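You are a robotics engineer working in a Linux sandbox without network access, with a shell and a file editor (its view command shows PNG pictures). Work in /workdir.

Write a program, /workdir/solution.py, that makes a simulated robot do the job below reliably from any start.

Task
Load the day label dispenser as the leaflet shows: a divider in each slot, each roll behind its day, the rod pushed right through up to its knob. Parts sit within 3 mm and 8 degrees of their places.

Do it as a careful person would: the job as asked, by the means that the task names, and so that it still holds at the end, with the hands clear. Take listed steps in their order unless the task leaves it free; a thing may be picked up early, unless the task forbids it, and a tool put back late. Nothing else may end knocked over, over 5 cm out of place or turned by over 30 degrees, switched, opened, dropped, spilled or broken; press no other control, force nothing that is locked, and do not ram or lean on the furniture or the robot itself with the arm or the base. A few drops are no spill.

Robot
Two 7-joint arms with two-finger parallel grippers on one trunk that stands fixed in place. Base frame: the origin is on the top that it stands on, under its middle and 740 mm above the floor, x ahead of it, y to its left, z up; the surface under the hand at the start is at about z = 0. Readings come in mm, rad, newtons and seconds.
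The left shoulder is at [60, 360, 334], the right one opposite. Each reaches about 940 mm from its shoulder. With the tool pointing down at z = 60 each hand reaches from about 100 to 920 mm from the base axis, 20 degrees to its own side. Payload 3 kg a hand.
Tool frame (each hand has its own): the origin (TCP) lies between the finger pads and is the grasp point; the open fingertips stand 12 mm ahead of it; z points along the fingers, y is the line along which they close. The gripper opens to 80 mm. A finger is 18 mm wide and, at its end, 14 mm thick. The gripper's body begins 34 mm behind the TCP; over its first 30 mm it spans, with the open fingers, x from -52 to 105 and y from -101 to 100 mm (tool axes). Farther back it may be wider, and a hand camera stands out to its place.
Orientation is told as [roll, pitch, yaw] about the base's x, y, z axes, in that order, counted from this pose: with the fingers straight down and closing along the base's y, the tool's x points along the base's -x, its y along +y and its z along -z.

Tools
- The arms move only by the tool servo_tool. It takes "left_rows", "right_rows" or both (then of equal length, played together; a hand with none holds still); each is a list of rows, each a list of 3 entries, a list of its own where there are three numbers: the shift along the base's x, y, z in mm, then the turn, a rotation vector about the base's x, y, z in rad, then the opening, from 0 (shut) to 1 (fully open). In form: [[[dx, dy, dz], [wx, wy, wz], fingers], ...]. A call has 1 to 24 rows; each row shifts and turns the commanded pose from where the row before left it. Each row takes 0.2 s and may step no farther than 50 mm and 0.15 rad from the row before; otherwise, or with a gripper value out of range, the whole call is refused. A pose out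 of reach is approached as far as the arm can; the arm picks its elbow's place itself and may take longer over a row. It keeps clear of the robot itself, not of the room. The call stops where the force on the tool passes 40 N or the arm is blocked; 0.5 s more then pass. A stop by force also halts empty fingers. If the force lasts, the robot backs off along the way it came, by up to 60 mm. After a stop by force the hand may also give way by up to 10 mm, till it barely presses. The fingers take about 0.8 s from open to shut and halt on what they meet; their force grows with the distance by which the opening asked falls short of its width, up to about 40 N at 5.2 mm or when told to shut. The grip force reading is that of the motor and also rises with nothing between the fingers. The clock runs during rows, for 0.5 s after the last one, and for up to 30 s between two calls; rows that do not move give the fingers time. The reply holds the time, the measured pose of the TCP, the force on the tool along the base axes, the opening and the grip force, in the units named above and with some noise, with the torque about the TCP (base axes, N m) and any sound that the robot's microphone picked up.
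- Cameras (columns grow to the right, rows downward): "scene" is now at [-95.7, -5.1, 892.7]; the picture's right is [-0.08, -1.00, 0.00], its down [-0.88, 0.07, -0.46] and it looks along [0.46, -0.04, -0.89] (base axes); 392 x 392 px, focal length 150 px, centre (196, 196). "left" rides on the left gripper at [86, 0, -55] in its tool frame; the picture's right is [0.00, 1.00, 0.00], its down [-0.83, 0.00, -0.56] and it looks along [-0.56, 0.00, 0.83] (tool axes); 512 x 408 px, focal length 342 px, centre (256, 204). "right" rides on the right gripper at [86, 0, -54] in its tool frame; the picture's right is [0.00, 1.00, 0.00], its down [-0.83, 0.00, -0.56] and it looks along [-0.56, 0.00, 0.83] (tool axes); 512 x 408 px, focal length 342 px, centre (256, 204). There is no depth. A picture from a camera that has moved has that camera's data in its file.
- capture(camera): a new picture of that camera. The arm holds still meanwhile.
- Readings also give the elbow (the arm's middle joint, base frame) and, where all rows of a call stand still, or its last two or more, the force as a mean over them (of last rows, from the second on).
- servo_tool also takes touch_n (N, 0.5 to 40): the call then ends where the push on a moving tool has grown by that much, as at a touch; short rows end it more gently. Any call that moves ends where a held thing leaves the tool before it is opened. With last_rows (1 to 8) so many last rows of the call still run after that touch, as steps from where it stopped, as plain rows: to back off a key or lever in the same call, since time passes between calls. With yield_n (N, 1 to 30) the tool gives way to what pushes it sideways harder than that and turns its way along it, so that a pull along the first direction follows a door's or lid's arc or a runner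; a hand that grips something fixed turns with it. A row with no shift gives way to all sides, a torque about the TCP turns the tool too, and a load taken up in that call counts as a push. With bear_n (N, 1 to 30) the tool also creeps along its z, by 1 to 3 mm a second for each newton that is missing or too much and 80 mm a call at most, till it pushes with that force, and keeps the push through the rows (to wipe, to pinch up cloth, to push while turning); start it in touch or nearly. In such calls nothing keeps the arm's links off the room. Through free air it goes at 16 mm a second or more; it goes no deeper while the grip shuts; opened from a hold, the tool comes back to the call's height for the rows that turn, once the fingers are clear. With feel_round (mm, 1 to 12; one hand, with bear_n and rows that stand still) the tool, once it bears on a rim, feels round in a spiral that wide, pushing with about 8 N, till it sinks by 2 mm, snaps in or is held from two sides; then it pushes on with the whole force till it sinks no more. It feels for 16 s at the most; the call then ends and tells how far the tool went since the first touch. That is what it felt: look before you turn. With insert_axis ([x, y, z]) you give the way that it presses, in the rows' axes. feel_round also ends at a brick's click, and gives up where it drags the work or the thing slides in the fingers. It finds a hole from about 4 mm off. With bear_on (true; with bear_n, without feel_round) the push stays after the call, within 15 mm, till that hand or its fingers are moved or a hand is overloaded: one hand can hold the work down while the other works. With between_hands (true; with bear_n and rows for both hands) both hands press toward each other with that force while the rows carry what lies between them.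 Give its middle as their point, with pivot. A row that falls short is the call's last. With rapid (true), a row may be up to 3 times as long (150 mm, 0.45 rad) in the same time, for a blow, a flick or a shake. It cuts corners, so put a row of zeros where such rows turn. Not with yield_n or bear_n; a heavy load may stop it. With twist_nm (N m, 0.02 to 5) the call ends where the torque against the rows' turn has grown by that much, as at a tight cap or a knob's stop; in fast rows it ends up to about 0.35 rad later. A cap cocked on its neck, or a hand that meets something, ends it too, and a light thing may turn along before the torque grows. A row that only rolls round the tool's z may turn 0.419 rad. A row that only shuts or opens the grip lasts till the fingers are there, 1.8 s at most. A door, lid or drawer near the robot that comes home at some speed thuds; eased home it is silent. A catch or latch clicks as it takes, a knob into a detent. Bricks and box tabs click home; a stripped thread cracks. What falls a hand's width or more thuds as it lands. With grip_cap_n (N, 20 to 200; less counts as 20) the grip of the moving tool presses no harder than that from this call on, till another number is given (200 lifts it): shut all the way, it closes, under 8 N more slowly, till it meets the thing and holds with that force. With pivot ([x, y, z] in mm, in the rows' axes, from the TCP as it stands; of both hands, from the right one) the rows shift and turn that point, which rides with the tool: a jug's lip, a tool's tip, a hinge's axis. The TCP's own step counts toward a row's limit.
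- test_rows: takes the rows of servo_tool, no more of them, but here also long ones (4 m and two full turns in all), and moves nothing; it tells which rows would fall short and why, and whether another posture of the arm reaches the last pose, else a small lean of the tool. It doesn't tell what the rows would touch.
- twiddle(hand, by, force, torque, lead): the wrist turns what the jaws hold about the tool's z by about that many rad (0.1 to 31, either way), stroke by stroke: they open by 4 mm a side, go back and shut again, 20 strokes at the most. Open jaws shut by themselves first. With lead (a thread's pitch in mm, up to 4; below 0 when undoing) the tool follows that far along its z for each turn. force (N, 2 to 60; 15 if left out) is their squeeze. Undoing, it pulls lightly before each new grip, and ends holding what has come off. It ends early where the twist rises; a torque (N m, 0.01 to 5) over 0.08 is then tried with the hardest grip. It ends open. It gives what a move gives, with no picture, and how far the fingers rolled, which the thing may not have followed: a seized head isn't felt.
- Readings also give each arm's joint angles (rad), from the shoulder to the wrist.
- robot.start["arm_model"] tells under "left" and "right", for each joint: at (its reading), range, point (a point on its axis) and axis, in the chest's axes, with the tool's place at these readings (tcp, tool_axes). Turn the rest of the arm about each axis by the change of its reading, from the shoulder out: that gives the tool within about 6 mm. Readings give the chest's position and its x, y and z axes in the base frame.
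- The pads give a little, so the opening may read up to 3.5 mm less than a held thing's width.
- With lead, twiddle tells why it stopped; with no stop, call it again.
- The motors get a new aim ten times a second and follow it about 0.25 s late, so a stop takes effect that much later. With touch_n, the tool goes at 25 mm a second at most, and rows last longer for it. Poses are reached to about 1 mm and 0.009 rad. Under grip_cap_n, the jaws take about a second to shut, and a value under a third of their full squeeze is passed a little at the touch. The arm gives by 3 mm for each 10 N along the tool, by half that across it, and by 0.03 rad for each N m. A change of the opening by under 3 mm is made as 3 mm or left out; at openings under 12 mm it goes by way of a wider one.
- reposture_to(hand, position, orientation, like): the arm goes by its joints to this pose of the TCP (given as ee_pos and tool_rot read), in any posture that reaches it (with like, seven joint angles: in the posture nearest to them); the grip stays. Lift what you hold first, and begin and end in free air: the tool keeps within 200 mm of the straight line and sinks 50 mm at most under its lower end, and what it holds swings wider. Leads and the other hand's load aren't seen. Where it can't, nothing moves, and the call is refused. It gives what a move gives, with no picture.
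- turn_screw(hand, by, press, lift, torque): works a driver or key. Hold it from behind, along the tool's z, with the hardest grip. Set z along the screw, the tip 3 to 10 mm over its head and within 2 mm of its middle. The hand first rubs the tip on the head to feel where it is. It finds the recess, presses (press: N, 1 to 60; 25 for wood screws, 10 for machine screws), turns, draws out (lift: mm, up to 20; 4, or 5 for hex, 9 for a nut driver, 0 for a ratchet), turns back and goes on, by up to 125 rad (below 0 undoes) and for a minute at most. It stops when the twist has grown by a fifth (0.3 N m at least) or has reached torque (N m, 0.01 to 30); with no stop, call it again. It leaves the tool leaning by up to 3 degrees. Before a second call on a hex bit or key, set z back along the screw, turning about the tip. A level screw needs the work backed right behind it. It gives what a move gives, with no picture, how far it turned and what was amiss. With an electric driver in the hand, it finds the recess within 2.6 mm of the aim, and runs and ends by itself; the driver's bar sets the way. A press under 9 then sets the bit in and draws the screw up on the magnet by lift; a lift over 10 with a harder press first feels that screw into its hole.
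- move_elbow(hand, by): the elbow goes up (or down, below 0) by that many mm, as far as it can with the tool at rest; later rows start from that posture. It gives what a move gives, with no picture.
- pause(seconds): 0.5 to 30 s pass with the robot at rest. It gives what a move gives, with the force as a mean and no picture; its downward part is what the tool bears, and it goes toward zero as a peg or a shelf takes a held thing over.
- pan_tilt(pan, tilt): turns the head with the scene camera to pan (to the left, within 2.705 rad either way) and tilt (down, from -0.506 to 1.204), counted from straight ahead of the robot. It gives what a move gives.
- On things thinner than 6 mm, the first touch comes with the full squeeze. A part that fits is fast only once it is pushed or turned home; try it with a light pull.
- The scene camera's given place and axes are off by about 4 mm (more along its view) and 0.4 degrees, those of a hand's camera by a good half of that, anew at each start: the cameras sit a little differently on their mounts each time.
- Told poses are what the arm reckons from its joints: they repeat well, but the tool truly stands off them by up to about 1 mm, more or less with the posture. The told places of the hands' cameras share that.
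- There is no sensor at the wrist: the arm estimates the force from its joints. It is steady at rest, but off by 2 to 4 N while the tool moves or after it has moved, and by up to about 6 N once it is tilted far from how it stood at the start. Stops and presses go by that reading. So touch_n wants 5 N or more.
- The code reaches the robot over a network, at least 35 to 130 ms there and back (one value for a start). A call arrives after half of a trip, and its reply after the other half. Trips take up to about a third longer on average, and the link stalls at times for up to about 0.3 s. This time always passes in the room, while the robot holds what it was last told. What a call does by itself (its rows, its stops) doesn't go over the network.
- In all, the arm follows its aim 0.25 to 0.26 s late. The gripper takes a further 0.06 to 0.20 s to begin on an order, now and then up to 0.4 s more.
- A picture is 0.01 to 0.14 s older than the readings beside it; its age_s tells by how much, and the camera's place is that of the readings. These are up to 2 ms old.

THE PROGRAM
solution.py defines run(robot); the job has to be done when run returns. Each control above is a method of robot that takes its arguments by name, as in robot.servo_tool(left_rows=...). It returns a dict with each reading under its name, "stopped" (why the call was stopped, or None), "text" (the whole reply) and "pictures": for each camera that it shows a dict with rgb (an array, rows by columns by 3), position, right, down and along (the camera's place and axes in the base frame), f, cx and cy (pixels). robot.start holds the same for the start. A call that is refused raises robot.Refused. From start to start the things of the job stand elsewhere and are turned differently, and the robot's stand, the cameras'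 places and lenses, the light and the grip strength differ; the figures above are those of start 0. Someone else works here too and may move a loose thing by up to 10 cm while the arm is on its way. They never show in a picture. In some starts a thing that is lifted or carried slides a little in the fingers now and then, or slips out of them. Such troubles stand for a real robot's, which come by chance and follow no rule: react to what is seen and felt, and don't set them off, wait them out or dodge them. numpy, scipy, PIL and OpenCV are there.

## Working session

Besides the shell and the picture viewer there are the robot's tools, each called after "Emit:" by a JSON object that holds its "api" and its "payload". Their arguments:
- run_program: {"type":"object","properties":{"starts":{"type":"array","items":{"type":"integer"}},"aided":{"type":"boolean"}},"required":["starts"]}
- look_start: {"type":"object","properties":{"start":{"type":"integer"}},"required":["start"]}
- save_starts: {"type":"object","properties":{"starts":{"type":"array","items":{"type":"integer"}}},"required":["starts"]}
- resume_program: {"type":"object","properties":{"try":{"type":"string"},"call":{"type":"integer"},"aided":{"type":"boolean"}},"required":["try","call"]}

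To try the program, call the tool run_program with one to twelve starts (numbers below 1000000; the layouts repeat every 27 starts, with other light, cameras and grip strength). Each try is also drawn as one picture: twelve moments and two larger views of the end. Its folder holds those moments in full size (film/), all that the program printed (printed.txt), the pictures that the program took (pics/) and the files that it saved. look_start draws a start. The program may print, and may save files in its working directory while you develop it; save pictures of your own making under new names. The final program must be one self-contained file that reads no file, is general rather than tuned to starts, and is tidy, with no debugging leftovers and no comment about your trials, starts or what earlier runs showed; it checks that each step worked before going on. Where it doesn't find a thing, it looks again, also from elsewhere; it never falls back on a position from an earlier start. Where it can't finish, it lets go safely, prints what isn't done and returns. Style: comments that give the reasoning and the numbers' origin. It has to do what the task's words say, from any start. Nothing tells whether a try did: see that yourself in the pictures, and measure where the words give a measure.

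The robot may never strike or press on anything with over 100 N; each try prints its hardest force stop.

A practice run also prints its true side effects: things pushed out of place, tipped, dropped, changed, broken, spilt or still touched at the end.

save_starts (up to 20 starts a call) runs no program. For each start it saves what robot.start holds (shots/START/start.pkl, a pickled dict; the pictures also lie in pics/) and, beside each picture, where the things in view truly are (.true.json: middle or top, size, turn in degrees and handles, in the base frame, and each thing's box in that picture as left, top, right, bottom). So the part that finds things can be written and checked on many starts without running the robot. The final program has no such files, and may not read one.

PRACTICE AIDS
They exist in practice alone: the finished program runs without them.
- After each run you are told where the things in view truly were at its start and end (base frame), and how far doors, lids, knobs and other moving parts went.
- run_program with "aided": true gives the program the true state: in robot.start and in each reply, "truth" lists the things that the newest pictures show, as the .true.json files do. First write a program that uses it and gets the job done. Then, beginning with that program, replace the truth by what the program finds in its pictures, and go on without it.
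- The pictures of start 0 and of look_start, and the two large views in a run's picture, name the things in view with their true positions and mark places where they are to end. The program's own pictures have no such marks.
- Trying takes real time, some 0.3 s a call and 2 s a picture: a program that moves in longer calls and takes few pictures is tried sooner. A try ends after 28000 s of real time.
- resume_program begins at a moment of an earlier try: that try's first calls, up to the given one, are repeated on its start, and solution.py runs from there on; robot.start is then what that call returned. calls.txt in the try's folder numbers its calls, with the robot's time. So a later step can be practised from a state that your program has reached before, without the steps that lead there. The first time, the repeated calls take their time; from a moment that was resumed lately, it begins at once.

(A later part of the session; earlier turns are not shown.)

```bash
cd /workdir; ls; ls dev runs; cat dev/aided.py
```

```text
dev
pics
runs
shots
solution.py
start0
dev:
aided.py
base.py
chk.py
m1.py
m2.py
m3.py
m4.py
mont.py
pk.py
vis.py

runs:
002_start1
004_start0
005_start26
006_start26
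007_start26
008_start1
008_start10
008_start2
008_start3
008_start4
008_start7
import numpy as np, pickle
from scipy.spatial.transform import Rotation as Rot
R0 = np.diag([-1.0, 1.0, -1.0])
def rot(rpy): return Rot.from_euler('xyz', rpy).as_matrix() @ R0
DAYS=['monday','tuesday','wednesday','thursday','friday','saturday','sunday']
class Bot:
    def __init__(s, robot):
        s.r = robot; s.last = robot.start; s.open = {'left':1.0,'right':1.0}
        s.cmd={h:(s.pos(h),s.R(h)) for h in s.open}; s.known={}; s.T=robot.start['truth']
    def pos(s,h): return np.array(s.last[h+'_ee_pos'],float)
    def R(s,h): return rot(s.last[h+'_tool_rot'])
    def move(s,h,p=None,R=None,op=None,step=45,**kw):
        P0,Rc=s.cmd[h]
        if R is None: R=Rc
        if p is None: p=P0
        if op is not None: s.open[h]=op/80
        p=np.array(p,float);d=p-P0; w=Rot.from_matrix(R@Rc.T).as_rotvec()
        n=int(max(1,np.ceil(np.linalg.norm(d)/step),np.ceil(np.linalg.norm(w)/0.14)))
        rows=[[(d/n).tolist(),(w/n).tolist(),s.open[h]]]*n
        s.cmd[h]=(p,R)
        for i in range(0,n,24):
            s.last=s.r.servo_tool(**{h+'_rows':rows[i:i+24]},**kw)
            s.T=s.last['truth']
            extra=[l[:60] for l in s.last['text'].split('\n') if not l.startswith(('left','right','chest','head','time'))]
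            if extra: print('   !',h,extra,s.last[h+'_force'])
            if s.last['stopped'] or np.linalg.norm(s.pos(h)-p)>4 and i+24>=n:
                print('   short',h,np.round(p-s.pos(h),1)); s.cmd[h]=(s.pos(h),s.R(h)); return False
        return True
    def cap(s,c,name=None):
        r=s.r.capture(camera=c); s.T=r['truth']
        if name: pickle.dump({'pic':r['pictures'][c],'truth':r.get('truth'),'hand':c,'read':{k:v for k,v in s.last.items() if k not in('pictures','truth')}},open(name+'.pkl','wb'))
    def get(s,name,near=None):
        l=[t for t in s.T if name in t['name']]
        if not l: return None
        if near is not None: l.sort(key=lambda t:np.linalg.norm(np.array(t['centre'])-near))
        return l[0]
    def rel(s,h,name,tag):
        t=s.get(name,s.pos(h))
        if t: print('   ',tag,name,'rel',np.round(t['centre']-s.pos(h),0),'yaw',t['yaw'],'tilt',t['tilt'],'w',s.last[h+'_gripper_width'],'g',s.last[h+'_grip_force'],'t',s.last['time_s'])
        else: print('   ',tag,name,'unseen')
        return t
    def disp(s):
        t=s.get('label dispenser')
        if t:
            if s.known.get('d')!=(t['centre'],t['yaw']): print('DISP',t['centre'],t['yaw'])
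            s.known['d']=(t['centre'],t['yaw'])
        c,y=s.known['d']; th=np.radians(y+90); Rd=Rot.from_euler('z',th).as_matrix()
        return np.array([c[0],c[1],0])+Rd@[8.9,0,0],Rd,th
def run(robot):
    b=Bot(robot)
    b.disp()
    b.move('left',b.pos('left')+[0,100,80]); b.move('left',[420,330,280],rot([0,0.4,0]))
    h='right'
    b.move(h,b.pos(h)*[1,1,0]+[0,-60,360]); b.move(h,[400,-345,270],rot([0,0.55,0]),16); b.cap(h,'ov')
    dv=sorted([t['centre'] for t in b.T if t['name']=='roll divider'],key=lambda c:(-round(c[0]/50),-c[1]))
    for k,c in enumerate(dv):
        print('divider',k,c)
        b.move(h,[c[0]+10,c[1],125],rot([0,0.55,0]),16); b.cap(h)
        t=b.get('divider',np.array(c)); 
        if t['centre']!=c: print('MOVED',c,t)
        c=np.array(t['centre']);R=rot([0,0.55,np.radians(t['yaw']+90)])
        b.move(h,c+[0,0,70],R); b.move(h,c+[0,0,21],R,step=15); b.move(h,op=0); b.rel(h,'divider','shut')
        b.move(h,c+[0,0,45],step=8); b.rel(h,'divider','out')
        b.move(h,c+[0,0,115]); b.rel(h,'divider','up')
        O,Rd,th=b.disp(); R=rot([0,0.55,th]); S=O+Rd@[0,82.5-33*k,37]
        b.move(h,S+[0,0,115],R); b.cap(h,'dv%d'%k); t=b.rel(h,'divider','over')
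        if b.last[h+'_gripper_width']<1: print('LOST',t); b.move(h,op=16); b.move(h,[380,-250,280],rot([0,0.5,0])); b.cap(h,'lostd%d'%k); print([t for t in b.T if 'roll divider' in t['name']]); continue
        O,Rd,th=b.disp(); R=rot([0,0.55,th]); S=O+Rd@[0,82.5-33*k,37]
        off=b.pos(h)-t['centre']; off[:2]*=(abs(off[:2])>1.2)
        b.move(h,S+off+[0,0,32],R,step=20); b.rel(h,'divider','low')
        b.move(h,S+off+[0,0,-1],R,step=4,touch_n=10); t=b.rel(h,'divider','in')
        if t['centre'][2]>50:
            off=b.pos(h)-S-[0,0,t['centre'][2]-37]; off[:2]*=(abs(off[:2])>1.2)
            C=Rd@[-33,0,-32]   # front lower corner from the centre
            def pose(dx,z,a):
                Q=Rot.from_rotvec(-Rd[:,1]*a).as_matrix()
                return S+C+Rd@[dx,0,z-5]+Q@(off-C),Q@R
            b.move(h,*pose(2.5,34,0.14)); b.move(h,*pose(2.5,26,0.14),step=3); b.rel(h,'divider','c1'); print(b.last[h+'_force'])
            b.move(h,*pose(-1.2,26,0.14),step=2);b.rel(h,'divider','c2'); print(b.last[h+'_force'])
            b.move(h,*pose(-1.5,26,0.07));b.move(h,*pose(-1.5,26,0.0));b.rel(h,'divider','c3'); print(b.last[h+'_force'])
            b.move(h,*pose(-0.5,4,0.0),step=4,touch_n=10); b.rel(h,'divider','in2'); O,Rd,th=b.disp();S=O+Rd@[0,82.5-33*k,37]
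        b.move(h,op=16); b.move(h,S+[0,0,100]); t=b.get('divider',S); print('   placed',np.round(Rd.T@(t['centre']-S),1),t['tilt'])
    b.move(h,[420,-380,250],rot([0,0.5,0]))
    h='left'
    b.move(h,[390,220,250],rot([0,0.5,0]),42); b.cap(h,'ovl')
    for k,day in enumerate(DAYS):
        b.move(h,[370,220,220],rot([0,0.5,0]),42); b.cap(h)
        c=b.get(day)['centre']; print(day,c)
        b.move(h,np.array(c)+[25,0,110],rot([0,0.5,0])); b.cap(h); t=b.get(day)
        if t['centre']!=c: print('MOVED',c,t)
        c=np.array(t['centre']);R=rot([0,0.5,np.radians(t['yaw']+90)]); G=c-24*R[:,2]
        b.move(h,G+[0,0,45],R); b.move(h,G,R,step=15); b.move(h,op=0); b.rel(h,day,'shut')
        b.move(h,G+[0,0,100],step=25); b.rel(h,day,'up')
        O,Rd,th=b.disp(); R=rot([0,0.1,th]); S=O+Rd@[0,99-33*k,45]
        b.move(h,S+[0,0,105],R); b.cap(h,'rl%d'%k); t=b.rel(h,day,'over')
        if b.last[h+'_gripper_width']<10: print('LOST',t); b.move(h,op=42); b.move(h,[380,100,280],rot([0,0.5,0])); b.cap(h,'lostr%d'%k); print(b.get(day)); continue
        O,Rd,th=b.disp(); R=rot([0,0.1,th]); S=O+Rd@[0,99-33*k,45]
        off=Rd.T@(b.pos(h)-t['centre']); off[1]=0; off[2]=0; S=S+Rd@off
        b.move(h,S+[0,0,85],R,step=20)
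        b.move(h,S+[0,0,41],R,step=6,touch_n=8); b.rel(h,day,'in')
        b.move(h,op=36); b.move(h,S+[0,0,105]); t=b.get(day); print('   placed',np.round(Rd.T@(t['centre']-S+Rd@off),1),t['yaw'])
    b.move(h,[400,250,250],rot([0,0.3,0]))
    h='right'
    b.move(h,[400,-450,250],rot([0,0.55,0]),30); b.cap(h,'rod0'); t=b.get('rod'); print(t)
    yaw=np.radians(t['yaw']); tip=-np.array([np.cos(yaw),np.sin(yaw),0]); c=np.array(t['centre'],float)
    a=np.arctan2(tip[1],tip[0]); 
    if a>2.8: a-=2*np.pi
    G=c-tip*24; G[2]=max(G[2],17.5); R=rot([0,0,a])
    b.move(h,G+[0,0,100],rot([0,0,a/2]));b.move(h,G+[0,0,80],R); b.cap(h,'rod1'); b.move(h,G,R,step=15); b.move(h,op=0); b.rel(h,'rod','shut')
    b.move(h,G+[0,0,70],step=20); b.cap(h,'rod2'); b.rel(h,'rod','up')
    O,Rd,th=b.disp(); R=rot([0,0,th+np.pi/2]); ax=Rd[:,1]; H=O+Rd@[0,-121,45.5]
    b.move(h,H-ax*190+[0,0,50],rot([0,0,(a+th+np.pi/2)/2]))
    b.move(h,H-ax*190+[0,0,50],R); t=b.rel(h,'rod','over')
    dz=b.pos(h)[2]-t['centre'][2]
    b.move(h,H-ax*180+[0,0,dz],R,step=20); b.cap(h,'rod3'); b.rel(h,'rod','front')
    b.move(h,H-ax*145+[0,0,dz],R,step=5,touch_n=8); b.cap(h,'rod4');b.rel(h,'rod','started'); b.disp()
    b.move(h,H-ax*16+[0,0,dz],R,step=5,touch_n=8); b.cap(h,'rod5');b.rel(h,'rod','half'); b.disp()
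    b.move(h,op=36); print(b.get('rod'))
    b.move(h,H-ax*16+[0,0,45]); b.move(h,H-ax*160+[0,0,45],op=0); b.cap(h,'rod6'); b.move(h,H-ax*160+[0,0,3],step=20)
    for s in (80,42,35,31):
        b.move(h,H-ax*s+[0,0,3],step=5,touch_n=10); t=b.get('rod'); O,Rd,th=b.disp(); print(s,np.round(Rd.T@(t['centre']-O),1),t['yaw'],t['tilt'],b.last[h+'_force'])
    b.move(h,b.pos(h)-ax*20);b.move(h,b.pos(h)+[0,0,100],op=80); b.cap(h,'rod7')
    b.move(h,O+[30,0,180],rot([0,0.4,th])); b.cap(h,'end')
    O,Rd,th=b.disp()
    for t in b.T:
        if 'roll' in t['name'] and 'tray' not in t['name'] or 'rod' in t['name']: print(t['name'],np.round(Rd.T@(t['centre']-O),1),t['yaw'],t['tilt'])
```

```bash
cd /workdir; for s in 1 2 3 4 7 10; do echo "=== $s"; grep -E '!|short|LOST|MOVED|DISP|placed' runs/008_start$s/printed.txt | cut -c1-220 | head -50; done
```

```text
=== 1
DISP [333.0, -83.0, 33.0] -99.0
   ! right ['stopped in row 9 (right hand): the force on the tool changed'] [-1.4, -0.4, 2.5]
   short right [ 0.3 -0.1 -0.9]
   placed [-0.7 -0.2  0. ] 0
   ! right ['stopped in row 5 (right hand): the force on the tool changed'] [-1.4, 0.4, 2.9]
   short right [  0.2   0.3 -23.7]
   ! right ['stopped in row 6 (right hand): the force on the tool changed'] [-1.6, 0.1, 3.2]
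   short right [-0.4  0.2 -1.2]
   placed [ 0.5 -0.4  0. ] 0
   ! right ['stopped in row 5 (right hand): the force on the tool changed'] [-2.4, -1.0, 3.8]
   short right [ -0.5  -0.3 -24.4]
   ! right ['stopped in row 6 (right hand): the force on the tool changed'] [-1.2, -1.1, 4.1]
   short right [ 0.5 -0.1 -1.1]
   placed [-1.4 -0.1  0. ] 0
   ! right ['stopped in row 5 (right hand): the force on the tool changed'] [-2.8, -1.2, 5.4]
   short right [  0.2  -0.1 -24.4]
   ! right ['stopped in row 6 (right hand): the force on the tool changed'] [-1.8, -0.5, 4.2]
   short right [-0.2 -0.  -0.8]
   placed [-0.2 -0.3  0. ] 0
   ! right ['stopped in row 9 (right hand): the force on the tool changed'] [-1.5, -1.1, 3.7]
   short right [-0.4  0.  -1.4]
   placed [-0.1  0.3  0. ] 0
   placed [ 0.1 -0.1  0. ] 0
   placed [2.4 2.  0. ] -99.0
   placed [ 2.  -0.5  0. ] -99.0
   placed [2.1 0.1 0. ] -99.0
   placed [ 2.3 -0.3  0. ] -99.0
   placed [2.3 0.4 0. ] -99.0
   placed [ 1.6 -0.2  0. ] -99.0
   placed [-2.3 -0.2  0. ] -99.0
   short right [-8.1 48.4  5.7]
   short right [-11.   34.2   6. ]
   short right [-10.8 -54.9  -0.1]
   short right [-10.5 -55.1 -42.1]
   ! right ['stopped in row 8 (right hand): the force on the tool changed'] [0.7, 1.3, 6.3]
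   short right [ 1.4  7.4 -2.7]
   ! right ['stopped in row 2 (right hand): the force on the tool changed'] [0.7, 0.2, 6.5]
   short right [ 2.  14.2 -2.6]
   ! right ['stopped in row 3 (right hand): the force on the tool changed'] [1.3, 0.1, 7.5]
   short right [ 2.6 16.4 -2.4]
=== 2
DISP [304.0, -99.0, 33.0] -94.0
   placed [0.3 0.3 0. ] 0
   ! right ['stopped in row 9 (right hand): the force on the tool changed'] [-2.4, -0.1, 1.8]
   short right [-0.3 -0.2 -1.5]
   placed [0.7 0.3 0. ] 0
   ! right ['stopped in row 9 (right hand): the force on the tool changed'] [-3.0, 0.0, 2.4]
   short right [ 0.9 -0.6 -1. ]
   placed [-0.   0.2  0. ] 0
   ! right ['stopped in row 4 (right hand): the force on the tool changed'] [-1.5, -0.9, 3.1]
   short right [ -0.6   0.9 -25.9]
   ! right ['stopped in row 6 (right hand): the force on the tool changed'] [-3.1, 1.3, 1.8]
   short right [-0.2 -0.1 -0.8]
   placed [0.3 0.1 0. ] 0
   ! right ['stopped in row 4 (right hand): the force on the tool changed'] [-1.3, 0.2, 0.7]
   short right [ -0.1   1.2 -25.4]
   placed [-0.4 -0.   0. ] 0
MOVED [232.0, -395.0, 36.0] {'name': 'roll divider', 'centre': [232.0, -396.0, 36.0], 'size': [3.0, 66.0, 64.0], 'yaw': -90.0, 'tilt': 0, 'foot_top_z': [4.0, 68.0]}
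   placed [-0.1 -0.1  0. ] 0
   placed [2.2 0.  0. ] -94.0
   placed [2.5 1.  0. ] -94.0
   placed [ 1.9 -1.2  0. ] -94.0
   placed [ 2.1 -0.2  0. ] -94.0
   placed [ 1.5 -0.4  0. ] -94.0
   placed [1.7 0.6 0. ] -94.0
   placed [-1.   0.3  0. ] -94.0
   short right [-8.  34.6  4.8]
   short right [-8.7 31.2  5.3]
   short right [-6.300e+00 -1.025e+02 -1.000e-01]
   short right [ -7.2 -94.4 -37.6]
   ! right ['stopped in row 6 (right hand): the force on the tool changed'] [-0.7, -2.5, 3.7]
   short right [ 1. 20. -1.]
   ! right ['stopped in row 5 (right hand): the force on the tool changed'] [-0.7, -2.0, 2.6]
   short right [ 0.9 15.8 -3.1]
   ! right ['stopped in row 4 (right hand): the force on the tool changed'] [-0.8, -2.9, 5.9]
   short right [ 0.7 13.8 -3.3]
   short right [-0.3  0.  64. ]
=== 3
DISP [324.0, -90.0, 33.0] -72.0
   ! right ['stopped in row 5 (right hand): the force on the tool changed'] [2.1, -2.9, 2.3]
   short right [  0.3  -0.1 -23.8]
   ! right ['stopped in row 6 (right hand): the force on the tool changed'] [2.1, -3.4, 2.6]
   short right [-0.  -0.2 -1.1]
   placed [-0.  -0.2  0. ] 0
   placed [-1.4 -0.4  0. ] 0
   ! right ['stopped in row 4 (right hand): the force on the tool changed'] [2.0, -2.2, 1.2]
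   short right [  0.5   0.8 -24. ]
   ! right ['stopped in row 6 (right hand): the force on the tool changed'] [1.6, -1.0, 2.5]
   short right [ 0.3  0.1 -1.4]
   placed [-0.5 -0.3  0. ] 0
   placed [ 0.4 -0.2  0. ] 0
   ! right ['stopped in row 5 (right hand): the force on the tool changed'] [1.0, -2.1, 2.9]
   short right [ -1.2  -0.7 -24.5]
   ! right ['stopped in row 6 (right hand): the force on the tool changed'] [1.1, -1.7, 3.0]
   short right [ 0.1 -0.1 -1.6]
   placed [0.3 0.2 0. ] 0
   ! right ['stopped in row 5 (right hand): the force on the tool changed'] [1.3, -1.8, 1.6]
   short right [ -0.6  -0.  -24.5]
   placed [-1.  0.  0.] 0
   placed [ 2.1 -0.6  0. ] -72.0
   placed [ 2.  -0.1  0. ] -72.0
   placed [-1.6 -0.7  0. ] -72.0
   placed [ 1.5 -0.2  0. ] -72.0
   placed [ 0.2 -0.5  0. ] -72.0
   ! left ['stopped in row 3 (left hand): the held thing left the tool; '] [1.4, 1.5, -1.9]
   short left [ -12.6 -291.8   -2.7]
LOST {'name': 'saturday label roll', 'centre': [355.0, 230.0, 31.0], 'size': [26.0, 53.0, 53.0], 'yaw': -88.0, 'tilt': 5, 'foot_top_z': [2.0, 60.0]}
   placed [ 2.  -0.2  0. ] -72.0
   ! right ['stopped in row 7 (right hand): the held thing left the tool;'] [-1.3, 0.3, 0.2]
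   short right [ 0.5 -0.5  0.3]
=== 4
DISP [342.0, -101.0, 33.0] -95.0
   ! right ['stopped in row 5 (right hand): the force on the tool changed'] [-1.2, -2.9, -1.7]
   short right [  0.1   0.3 -24.1]
   placed [-0.  -0.4 -0. ] 0
   ! right ['stopped in row 9 (right hand): the force on the tool changed'] [0.8, -2.7, -0.8]
   short right [-0.5  0.3 -1.6]
   placed [-0.1 -0.5 -0. ] 0
   ! right ['stopped in row 9 (right hand): the force on the tool changed'] [-0.6, -3.0, 0.0]
   short right [-0.3  0.7 -1.3]
   placed [ 0.8 -0.6 -0. ] 0
   ! right ['stopped in row 4 (right hand): the force on the tool changed'] [0.6, -2.7, -0.8]
   short right [ -0.3  -1.5 -26.1]
   short right [-3.   0.5 -3.4]
   ! right ['stopped in row 2 (right hand): the force on the tool changed'] [-0.2, -2.5, 0.5]
   short right [  0.6  -0.9 -26. ]
   placed [ -0.8 -30.   -5. ] 90
MOVED [232.0, -345.0, 36.0] {'name': 'roll divider', 'centre': [232.0, -344.0, 36.0], 'size': [3.0, 66.0, 64.0], 'yaw': -90.0, 'tilt': 0, 'foot_top_z': [4.0, 68.0]}
   ! right ['stopped in row 3 (right hand): the force on the tool changed'] [-0.3, -1.7, -1.5]
   short right [  0.1  -0.3 -28.5]
   short right [-2.1  0.2 -6. ]
   ! right ['stopped in row 2 (right hand): the force on the tool changed'] [-0.9, -1.4, -0.9]
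   short right [ -1.6  -1.  -23.8]
   placed [-12.9   4.   -9. ] 90
MOVED [232.0, -395.0, 36.0] {'name': 'roll divider', 'centre': [232.0, -394.0, 36.0], 'size': [3.0, 66.0, 64.0], 'yaw': -90.0, 'tilt': 0, 'foot_top_z': [4.0, 68.0]}
   placed [-0.7 -0.1 -0. ] 0
   placed [ 1.6 -0.7 -0. ] -95.0
   placed [ 2.4  0.2 -0. ] -95.0
   placed [ 2.3  0.1 -0. ] -95.0
   placed [ 2.1 -0.  -0. ] -95.0
   ! left ['stopped in row 7 (left hand): the force on the tool changed '] [-1.5, -0.7, 2.0]
   short left [ -2.3   1.3 -17.4]
   placed [ 9.1 -0.6  7. ] -95.0
   ! left ['stopped in row 5 (left hand): the force on the tool changed '] [-1.9, 1.2, 1.2]
   short left [ -1.4  -0.6 -29. ]
   placed [ 2.6 14.8 34. ] -97.0
   ! left ['stopped in row 3 (left hand): the force on the tool changed '] [0.9, -0.7, 1.1]
   short left [  0.4  -0.1 -39.7]
   placed [ 3.2  6.7 36. ] -78.0
   ! right ['stopped in row 15 (right hand): the force on the tool change'] [0.1, -0.9, -1.5]
   short right [ 5.3 65.9 -0.1]
DISP [342.0, -100.0, 33.0] -95.0
   ! right ['stopped in row 6 (right hand): the force on the tool changed'] [-1.1, -1.2, -0.5]
   short right [ 5.7 62.5 -0.7]
   ! right ['stopped in row 3 (right hand): the force on the tool changed'] [-0.2, -1.7, 2.6]
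   short right [ 8.8 97.3 -0.9]
   ! right ['stopped in row 3 (right hand): the force on the tool changed'] [-1.3, -1.9, 3.1]
   short right [  8.5 103.1  -1. ]
   ! right ['stopped in row 2 (right hand): the force on the tool changed'] [-1.2, -2.1, 4.3]
   short right [  8.7 105.4  -1.1]
=== 7
DISP [300.0, -98.0, 33.0] -84.0
   placed [-0.2  0.   0. ] 0
   ! right ['stopped in row 9 (right hand): the force on the tool changed'] [-0.9, -0.4, 0.5]
   short right [ 0.2 -0.1 -0.6]
   placed [0.4 0.8 0. ] 0
   ! right ['stopped in row 9 (right hand): the force on the tool changed'] [0.5, 1.2, -1.9]
   short right [-0.5 -0.5 -1.2]
   placed [0.9 0.6 0. ] 0
   placed [0.5 0.4 0. ] 0
   ! right ['stopped in row 9 (right hand): the force on the tool changed'] [-0.4, 0.4, -1.2]
   short right [-0.1  0.  -1.2]
   placed [0.  0.3 0. ] 0
   placed [0.5 0.1 0. ] 0
   placed [1.7 1.4 0. ] -84.0
   placed [ 2.  -0.8  0. ] -84.0
   placed [1.6 0.1 0. ] -84.0
   placed [ 2.1 -0.2  0. ] -84.0
   placed [2.8 0.6 0. ] -84.0
   placed [2.3 0.5 0. ] -81.0
   placed [2.8 0.2 0. ] -84.0
   ! right ['stopped in row 1 (right hand): the force on the tool changed'] [0.8, -3.1, -0.5]
   short right [-1.3  4.6  0.9]
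=== 10
DISP [323.0, -91.0, 33.0] -85.0
   ! right ['stopped in row 5 (right hand): the force on the tool changed'] [0.4, -0.6, 1.5]
   short right [  0.8   0.1 -24.7]
   ! right ['stopped in row 6 (right hand): the force on the tool changed'] [-2.3, -0.1, 2.7]
   short right [ 0.9  0.1 -1.2]
   placed [-0.7  0.1 -0. ] 0
   ! right ['stopped in row 4 (right hand): the force on the tool changed'] [-0.2, -0.8, 1.7]
   short right [ -0.8  -0.3 -24.4]
   placed [-1.6  0.  -0. ] 0
   ! right ['stopped in row 4 (right hand): the force on the tool changed'] [-0.9, 1.4, 2.2]
   short right [ -0.7  -0.4 -25.1]
   ! right ['stopped in row 6 (right hand): the force on the tool changed'] [-0.2, 1.6, 2.6]
   short right [ 0.2  0.2 -1.6]
   placed [-0.4 -0.2 -0. ] 0
MOVED [232.0, -295.0, 36.0] {'name': 'roll divider', 'centre': [232.0, -296.0, 36.0], 'size': [3.0, 66.0, 64.0], 'yaw': -90.0, 'tilt': 0, 'foot_top_z': [4.0, 68.0]}
   ! right ['stopped in row 4 (right hand): the force on the tool changed'] [0.1, -0.2, 1.7]
   short right [ -0.7   0.6 -25.9]
   placed [-0.3 -0.3 -0. ] 0
MOVED [232.0, -345.0, 36.0] {'name': 'roll divider', 'centre': [232.0, -347.0, 36.0], 'size': [3.0, 66.0, 64.0], 'yaw': -90.0, 'tilt': 0, 'foot_top_z': [4.0, 68.0]}
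   placed [-1.2 -0.4 -0. ] 0
MOVED [232.0, -395.0, 36.0] {'name': 'roll divider', 'centre': [232.0, -398.0, 36.0], 'size': [3.0, 66.0, 64.0], 'yaw': -90.0, 'tilt': 0, 'foot_top_z': [4.0, 68.0]}
   ! right ['stopped in row 5 (right hand): the force on the tool changed'] [-0.3, 1.0, -0.9]
   short right [  0.2  -0.  -23.4]
   ! right ['stopped in row 6 (right hand): the force on the tool changed'] [0.1, 1.4, 0.3]
   short right [ 0.6  0.1 -1.3]
   placed [-0.   0.4 -0. ] 0
   ! left ['stopped in row 4 (left hand): the held thing left the tool; '] [0.7, -1.3, 1.8]
   short left [ 0.1  0.1 32.4]
LOST {'name': 'monday label roll', 'centre': [357.0, 200.0, 31.0], 'size': [26.0, 53.0, 53.0], 'yaw': -90.0, 'tilt': 28, 'foot_top_z': [-5.0, 67.0]}
   placed [ 0.9  0.4 -0. ] -85.0
   placed [ 1.   0.3 -0. ] -85.0
   placed [ 1.3  2.1 -0. ] -85.0
   placed [ 1.3 -0.  -0. ] -85.0
   placed [ 2.4 -0.2 -0. ] -85.0
   placed [ 2.6  0.6 -0. ] -85.0
   short right [-2.2  4.1  0.4]
```

```bash
cd /workdir; sed -n 1,200p runs/008_start4/printed.txt | grep -n -A22 'divider 3' | cut -c1-200; for s in 1 2 3 4 7 10; do echo "=== $s"; grep -E ' (shut|out|up|over|low|in) ' runs/008_start$s/printed.txt | awk '{print $1,$2,$4,$5,$6,$7,$8}' | tr '\n' ';' | sed 's/shut/\nshut/g' | sed 's/ yaw[^;]*//g; s/divider//g' | cut -c1-200; done
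```

```text
39:divider 3 [232.0, -295.0, 36.0]
40-    shut divider rel [  0.  -0. -21.] yaw -90.0 tilt 0 w 2.7 g 39.0 t 64.4
41-    out divider rel [  0.  -0. -21.] yaw -90.0 tilt 0 w 2.7 g 39.1 t 65.5
42-    up divider rel [  0.   0. -21.] yaw -90.0 tilt 0 w 2.7 g 39.1 t 66.5
43-    over divider rel [  0.   0. -21.] yaw -95.0 tilt 0 w 2.7 g 39.2 t 68.1
44-    low divider rel [  1.   0. -20.] yaw -95.0 tilt 0 w 2.7 g 39.6 t 69.5
45-   ! right ['stopped in row 4 (right hand): the force on the tool changed'] [0.6, -2.7, -0.8]
46-   short right [ -0.3  -1.5 -26.1]
47-    in divider rel [  0.   1. -21.] yaw -95.0 tilt 0 w 2.7 g 39.3 t 70.9
48-    c1 divider rel [  3.   0. -20.] yaw -95.0 tilt 7 w 2.7 g 39.0 t 73.0
49-[-0.8, -2.6, 11.6]
50-   short right [-3.   0.5 -3.4]
51-    c2 divider rel [  3.   0. -20.] yaw -95.0 tilt 8 w 2.7 g 38.5 t 74.1
52-[3.6, -2.1, 9.2]
53-    c3 divider rel [  1.   0. -21.] yaw -95.0 tilt 0 w 2.7 g 39.3 t 75.6
54-[2.0, -4.2, 21.7]
55-   ! right ['stopped in row 2 (right hand): the force on the tool changed'] [-0.2, -2.5, 0.5]
56-   short right [  0.6  -0.9 -26. ]
57-    in2 divider rel [  1.  -0. -21.] yaw -95.0 tilt 0 w 2.7 g 39.5 t 76.7
58-   placed [ -0.8 -30.   -5. ] 90
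59-divider 4 [232.0, -345.0, 36.0]
60-MOVED [232.0, -345.0, 36.0] {'name': 'roll divider', 'centre': [232.0, -344.0, 36.0], 'size': [3.0, 66.0, 64.0], 'yaw': -90.0, 'tilt': 0, 'foot_top_z': [4.0, 68.0]}
61-    shut divider rel [  0.   0. -21.] yaw -90.0 tilt 0 w 2.7 g 39.2 t 84.3
=== 1

shut  [ 1. 0. -21.];out  [ 1. 0. -22.];up  [ 1. 0. -21.];over  [ 2. -0. -21.];low  [ 1. -0. -22.];! right in row 9 (right hand):;in  [ 1. -0. -21.];
shut  [ 0. 0. -21.];out  [ 1. -0. -21.];up  [ 0. 0. -21.];over  [ 0. 0. -21.];low  [ 0. 0. -21.];! right in row 5 (right hand):;in  [ 1. -0. -21.];! right in row 6 (right hand):;
shut  [ -0. -0. -21.];out  [ 0. 0. -21.];up  [ 0. 0. -21.];over  [ 0. 0. -21.];low  [ 0. -0. -21.];! right in row 5 (right hand):;in  [ 0. -0. -21.];! right in row 6 (right hand):;
shut  [ 0. 0. -21.];out  [ 1. -0. -21.];up  [ 0. -0. -21.];over  [ 0. -1. -21.];low  [ 0. -0. -22.];! right in row 5 (right hand):;in  [ 1. -0. -21.];! right in row 6 (right hand):;
shut  [ -0. -0. -21.];out  [ -0. -0. -21.];up  [ -1. -0. -20.];over  [ -0. 0. -20.];low  [ -0. 0. -21.];! right in row 9 (right hand):;in  [ -0. 0. -21.];
shut  [ -1. -1. -20.];out  [ -1. 0. -21.];up  [ -0. -0. -20.];over  [ -1. -0. -21.];low  [ -1. -0. -20.];in  [ 0. -0. -20.];
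shut monday [-12. 0. -21.];up monday [-11. -0. -21.];over monday [ -2. 1. -24.];in monday [ -3. 1. -24.];
shut tuesday [-13. 1. -20.];up tuesday [-13. -0. -20.];over tuesday [ -3. 0. -24.];in tuesday [ -3. 1. -24.];
shut wednesday [-12. 0. -21.];up wednesday [-12. 0. -21.];over wednesday [ -4. 1. -25.];in wednesday [ -3. 1. -25.];
shut thursday [-13. 0. -21.];up thursday [-12. -0. -21.];over thursday [ -3. 1. -24.];in thursday [ -3. 0. -24.];
shut friday [-14. 0. -21.];up friday [-14. -0. -21.];over friday [ -4. 1. -25.];in friday [ -4. 1. -24.];
shut saturday [-13. -0. -22.];up saturday [-13. -0. -21.];over saturday [ -4. 1. -26.];in saturday [ -4. 0. -25.];
shut sunday [-13. 1. -22.];up sunday [-14. 0. -22.];over sunday [ -4. 1. -26.];in sunday [ -4. 1. -25.];
shut rod [24. 0. 0.];up rod [24. -0. 0.];over rod [19. 15. 0.];! right in row 8 (right hand):;! right in row 2 (right hand):;! right in row 3 (right hand):;
=== 2

shut  [ -0. -0. -21.];out  [ -1. -0. -21.];up  [ 0. -0. -21.];over  [ 0. -1. -21.];low  [ 0. 0. -21.];in  [ -0. -0. -21.];
shut  [ -0. 0. -21.];out  [ -0. 0. -21.];up  [ 0. 0. -21.];over  [ -0. -0. -21.];low  [ 0. 0. -22.];! right in row 9 (right hand):;in  [ 0. 0. -21.];
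shut  [ 0. 0. -21.];out  [ -0. 0. -20.];up  [ 1. -0. -20.];over  [ 0. -1. -21.];low  [ 1. -0. -21.];! right in row 9 (right hand):;in  [ 1. -0. -21.];
shut  [ 0. 0. -21.];out  [ 0. 0. -20.];up  [ 1. -0. -21.];over  [ -0. -1. -21.];low  [ -0. 0. -21.];! right in row 4 (right hand):;in  [ 1. 0. -21.];! right in row 6 (right hand):;
shut  [ 0. -0. -21.];out  [ 0. -0. -21.];up  [ 0. -0. -21.];over  [ -0. -0. -21.];low  [ 0. 0. -21.];! right in row 4 (right hand):;in  [ 0. 0. -21.];
shut  [ -1. -0. -21.];out  [ -0. 0. -21.];up  [ -0. -0. -21.];over  [ -0. 0. -22.];low  [ -0. -0. -21.];in  [ -0. -0. -21.];
shut monday [-12. -0. -21.];up monday [-11. -0. -21.];over monday [ -2. -0. -24.];in monday [ -2. 0. -25.];
shut tuesday [-12. 0. -21.];up tuesday [-11. 1. -21.];over tuesday [ -3. 1. -24.];in tuesday [ -2. 1. -24.];
shut wednesday [-11. 0. -22.];up wednesday [-11. 0. -22.];over wednesday [ -2. 1. -24.];in wednesday [ -1. 0. -24.];
shut thursday [-12. 0. -22.];up thursday [-12. 0. -22.];over thursday [ -2. 1. -25.];in thursday [ -3. 0. -25.];
shut friday [-12. 0. -23.];up friday [-12. 0. -23.];over friday [ -2. -0. -26.];in friday [ -2. 0. -27.];
shut saturday [-13. 0. -22.];up saturday [-12. -0. -22.];over saturday [ -4. 0. -25.];in saturday [ -3. -0. -26.];
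shut sunday [-13. 0. -22.];up sunday [-12. 0. -23.];over sunday [ -3. 0. -26.];in sunday [ -2. 0. -25.];
shut rod [23. 0. 0.];up rod [24. 0. -0.];over rod [21. 10. -0.];! right in row 6 (right hand):;! right in row 5 (right hand):;! right in row 4 (right hand):;
=== 3

shut  [ 0. -0. -21.];out  [ 0. -0. -21.];up  [ 0. -0. -21.];over  [ 1. 0. -22.];low  [ 0. 0. -22.];! right in row 5 (right hand):;in  [ 0. -0. -22.];! right in row 6 (right hand):;
shut  [ -1. -0. -21.];out  [ -0. -0. -21.];up  [ -1. -0. -21.];over  [ -1. -0. -21.];low  [ -1. -0. -21.];in  [ -1. -1. -21.];
shut  [ 0. 0. -21.];out  [ 1. 1. -21.];up  [ 0. -0. -21.];over  [ 0. -0. -21.];low  [ 0. -0. -21.];! right in row 4 (right hand):;in  [ 1. 0. -21.];! right in row 6 (right hand):;
shut  [ -1. 0. -21.];out  [ -0. 0. -21.];up  [ -1. 0. -21.];over  [ -1. -0. -21.];low  [ -1. -0. -21.];in  [ -0. -0. -21.];
shut  [ -1. 0. -21.];out  [ -1. -0. -21.];up  [ -1. -0. -20.];over  [ -0. -0. -21.];low  [ -0. -1. -21.];! right in row 5 (right hand):;in  [ 0. -0. -21.];! right in row 6 (right hand):;
shut  [ 0. -0. -21.];out  [ 0. 0. -21.];up  [ 0. 0. -21.];over  [ 1. 0. -22.];low  [ 1. -1. -21.];! right in row 5 (right hand):;in  [ 0. -0. -21.];
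shut monday [-12. -0. -21.];up monday [-12. -0. -21.];over monday [ -3. -2. -24.];in monday [ -3. -1. -24.];
shut tuesday [-12. 0. -21.];up tuesday [-13. -0. -22.];over tuesday [ -2. -2. -24.];in tuesday [ -3. -1. -24.];
shut wednesday [-12. -0. -21.];up wednesday [-12. 0. -21.];over wednesday [ -3. -2. -25.];in wednesday [ -2. -1. -31.];
shut thursday [-13. -1. -21.];up thursday [-13. 0. -21.];over thursday [ -3. -1. -25.];in thursday [ -3. -1. -25.];
shut friday [-13. -0. -22.];up friday [-13. -1. -22.];over friday [ -3. -1. -25.];in friday [ -4. -1. -25.];
shut saturday [-14. 0. -22.];up saturday [-14. 0. -22.];! left in row 3 (left hand):;over saturday [ -10. 88. -122.];
shut sunday [-12. -0. -21.];up sunday [-12. -0. -21.];over sunday [ -4. -1. -24.];in sunday [ -3. -1. -24.];
shut rod [25. -0. 1.];up rod [25. 0. 1.];! right in row 7 (right hand):;over rod [ -6. 29. -78.];
=== 4

shut  [ 1. -0. -22.];out  [ 0. -0. -22.];up  [ 1. -0. -22.];over  [ 0. -0. -21.];low  [ 0. 0. -21.];! right in row 5 (right hand):;in  [ 1. -0. -21.];
shut  [ -0. 0. -21.];out  [ 0. 0. -22.];up  [ -0. 0. -21.];over  [ -0. 1. -21.];low  [ 0. -0. -21.];! right in row 9 (right hand):;in  [ -1. -0. -21.];
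shut  [ 0. 0. -21.];out  [ 0. -1. -21.];up  [ -0. 0. -22.];over  [ 0. -0. -21.];low  [ 0. 1. -21.];! right in row 9 (right hand):;in  [ 0. 0. -21.];
shut  [ 0. -0. -21.];out  [ 0. -0. -21.];up  [ 0. 0. -21.];over  [ 0. 0. -21.];low  [ 1. 0. -20.];! right in row 4 (right hand):;in  [ 0. 1. -21.];! right in row 2 (right hand):;
shut  [ 0. 0. -21.];out  [ 0. 0. -21.];up  [ -0. 0. -20.];over  [ 0. 0. -21.];low  [ 1. 0. -21.];! right in row 3 (right hand):;in  [ 0. 1. -21.];! right in row 2 (right hand):;
shut  [ -1. -0. -22.];out  [ -0. 0. -22.];up  [ -1. 1. -21.];over  [ -1. 0. -22.];low  [ -1. 0. -21.];in  [ -1. 1. -21.];
shut monday [-12. -0. -20.];up monday [-12. 0. -20.];over monday [ -3. 1. -24.];in monday [ -4. 0. -23.];
shut tuesday [-12. 1. -21.];up tuesday [-12. 0. -20.];over tuesday [ -3. 0. -24.];in tuesday [ -3. 1. -24.];
shut wednesday [-13. -1. -20.];up wednesday [-13. -0. -21.];over wednesday [ -3. 0. -24.];in wednesday [ -3. 1. -24.];
shut thursday [-13. 0. -21.];up thursday [-14. 1. -21.];over thursday [ -3. 1. -25.];in thursday [ -4. 1. -25.];
shut friday [-14. 0. -21.];up friday [-13. 0. -21.];over friday [ -4. 1. -25.];! left in row 7 (left hand):;in friday [ -4. 1. -25.];
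shut saturday [-11. 0. -20.];up saturday [-11. -0. -21.];over saturday [ -2. 1. -23.];! left in row 5 (left hand):;in saturday [ -1. 0. -23.];
shut sunday [-11. 0. -21.];up sunday [-11. 0. -22.];over sunday [ -2. 1. -24.];! left in row 3 (left hand):;in sunday [ -2. 0. -24.];
shut rod [23. 0. 0.];up rod [23. 1. 0.];over rod [ 3. 22. 1.];! right in row 15 (right hand):;! right in row 6 (right hand):;! right in row 3 (right hand):;! right in row 3 (right hand):;! right in ro
=== 7

shut  [ 1. -0. -21.];out  [ 1. -0. -20.];up  [ 1. 0. -20.];over  [ 0. -0. -21.];low  [ 1. 0. -21.];in  [ 0. -0. -21.];
shut  [ 0. -0. -21.];out  [ 1. -0. -21.];up  [ 0. 0. -21.];over  [ 0. 0. -21.];low  [ 0. 1. -21.];! right in row 9 (right hand):;in  [ 0. 1. -21.];
shut  [ -0. 0. -21.];out  [ 0. -1. -20.];up  [ -0. -0. -20.];over  [ 0. -0. -21.];low  [ 0. -0. -20.];! right in row 9 (right hand):;in  [ 0. 0. -21.];
shut  [ 0. 0. -21.];out  [ 0. 0. -21.];up  [ 0. 0. -20.];over  [ 0. -0. -21.];low  [ -0. 0. -21.];in  [ 0. 0. -21.];
shut  [ -0. 0. -21.];out  [ -0. -0. -21.];up  [ -1. 1. -21.];over  [ -0. -0. -21.];low  [ -0. 0. -21.];! right in row 9 (right hand):;in  [ -0. 0. -21.];
shut  [ -0. 1. -21.];out  [ 0. 0. -21.];up  [ 0. 0. -21.];over  [ 0. -0. -21.];low  [ -0. 0. -21.];in  [ 0. 0. -21.];
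shut monday [-12. -0. -21.];up monday [-11. -0. -21.];over monday [ -3. 0. -24.];in monday [ -2. 0. -24.];
shut tuesday [-12. -0. -21.];up tuesday [-12. -0. -21.];over tuesday [ -3. -1. -24.];in tuesday [ -4. -0. -24.];
shut wednesday [-12. 0. -21.];up wednesday [-12. -0. -21.];over wednesday [ -2. -0. -24.];in wednesday [ -4. -0. -24.];
shut thursday [-12. -0. -21.];up thursday [-13. -0. -21.];over thursday [ -3. 0. -24.];in thursday [ -4. -0. -24.];
shut friday [-13. 0. -22.];up friday [-13. -0. -22.];over friday [ -3. -1. -26.];in friday [ -4. -0. -25.];
shut saturday [-12. 0. -22.];up saturday [-12. -0. -22.];over saturday [ -2. -1. -26.];in saturday [ -3. -1. -26.];
shut sunday [-12. -0. -22.];up sunday [-12. -0. -23.];over sunday [ -3. -0. -26.];in sunday [ -3. -0. -25.];
shut rod [24. 0. 0.];up rod [25. -0. 0.];over rod [-2. 24. 0.];! right in row 1 (right hand):;
=== 10

shut  [ 1. 0. -21.];out  [ 1. 0. -21.];up  [ 1. 0. -21.];over  [ 1. -1. -22.];low  [ 1. 0. -22.];! right in row 5 (right hand):;in  [ 1. 0. -21.];! right in row 6 (right hand):;
shut  [ -1. -0. -21.];out  [ -1. 0. -21.];up  [ -1. 0. -21.];over  [ -1. -1. -21.];low  [ -1. 0. -21.];! right in row 4 (right hand):;in  [ -0. -0. -21.];
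shut  [ -0. 0. -21.];out  [ -0. 0. -21.];up  [ -0. 0. -21.];over  [ -0. -1. -20.];low  [ 0. -0. -21.];! right in row 4 (right hand):;in  [ -0. -1. -20.];! right in row 6 (right hand):;
shut  [ 0. 0. -21.];out  [ 0. 0. -21.];up  [ 1. 0. -21.];over  [ 0. -1. -21.];low  [ 0. -0. -21.];! right in row 4 (right hand):;in  [ 1. -1. -21.];
shut  [ -1. 0. -21.];out  [ -2. -0. -21.];up  [ -1. -1. -21.];over  [ -1. -0. -21.];low  [ -1. -0. -21.];in  [ -1. -0. -21.];
shut  [ 0. -0. -21.];out  [ 1. -0. -21.];up  [ 1. -0. -21.];over  [ 1. -1. -22.];low  [ 1. -0. -22.];! right in row 5 (right hand):;in  [ 0. -1. -21.];! right in row 6 (right hand):;
shut monday [-12. 0. -21.];! left in row 4 (left hand):;up monday [-11. 2. -89.];over monday [ 33. 191. -119.];
shut tuesday [-12. 0. -21.];up tuesday [-12. 0. -21.];over tuesday [ -3. 0. -25.];in tuesday [ -3. 1. -25.];
shut wednesday [-12. 0. -21.];up wednesday [-12. 0. -22.];over wednesday [ -2. 1. -25.];in wednesday [ -2. 0. -25.];
shut thursday [-13. 0. -22.];up thursday [-13. -0. -21.];over thursday [ -4. 0. -25.];in thursday [ -4. 1. -25.];
shut friday [-14. 0. -22.];up friday [-14. 0. -23.];over friday [ -4. 0. -26.];in friday [ -4. 0. -26.];
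shut saturday [-12. 0. -22.];up saturday [-13. 0. -22.];over saturday [ -2. 1. -26.];in saturday [ -2. 0. -25.];
shut sunday [-13. 0. -22.];up sunday [-13. 1. -23.];over sunday [ -2. 0. -33.];in sunday [ -2. 1. -33.];
shut rod [24. -0. 0.];up rod [24. 0. -0.];over rod [-3. 24. -0.];
```

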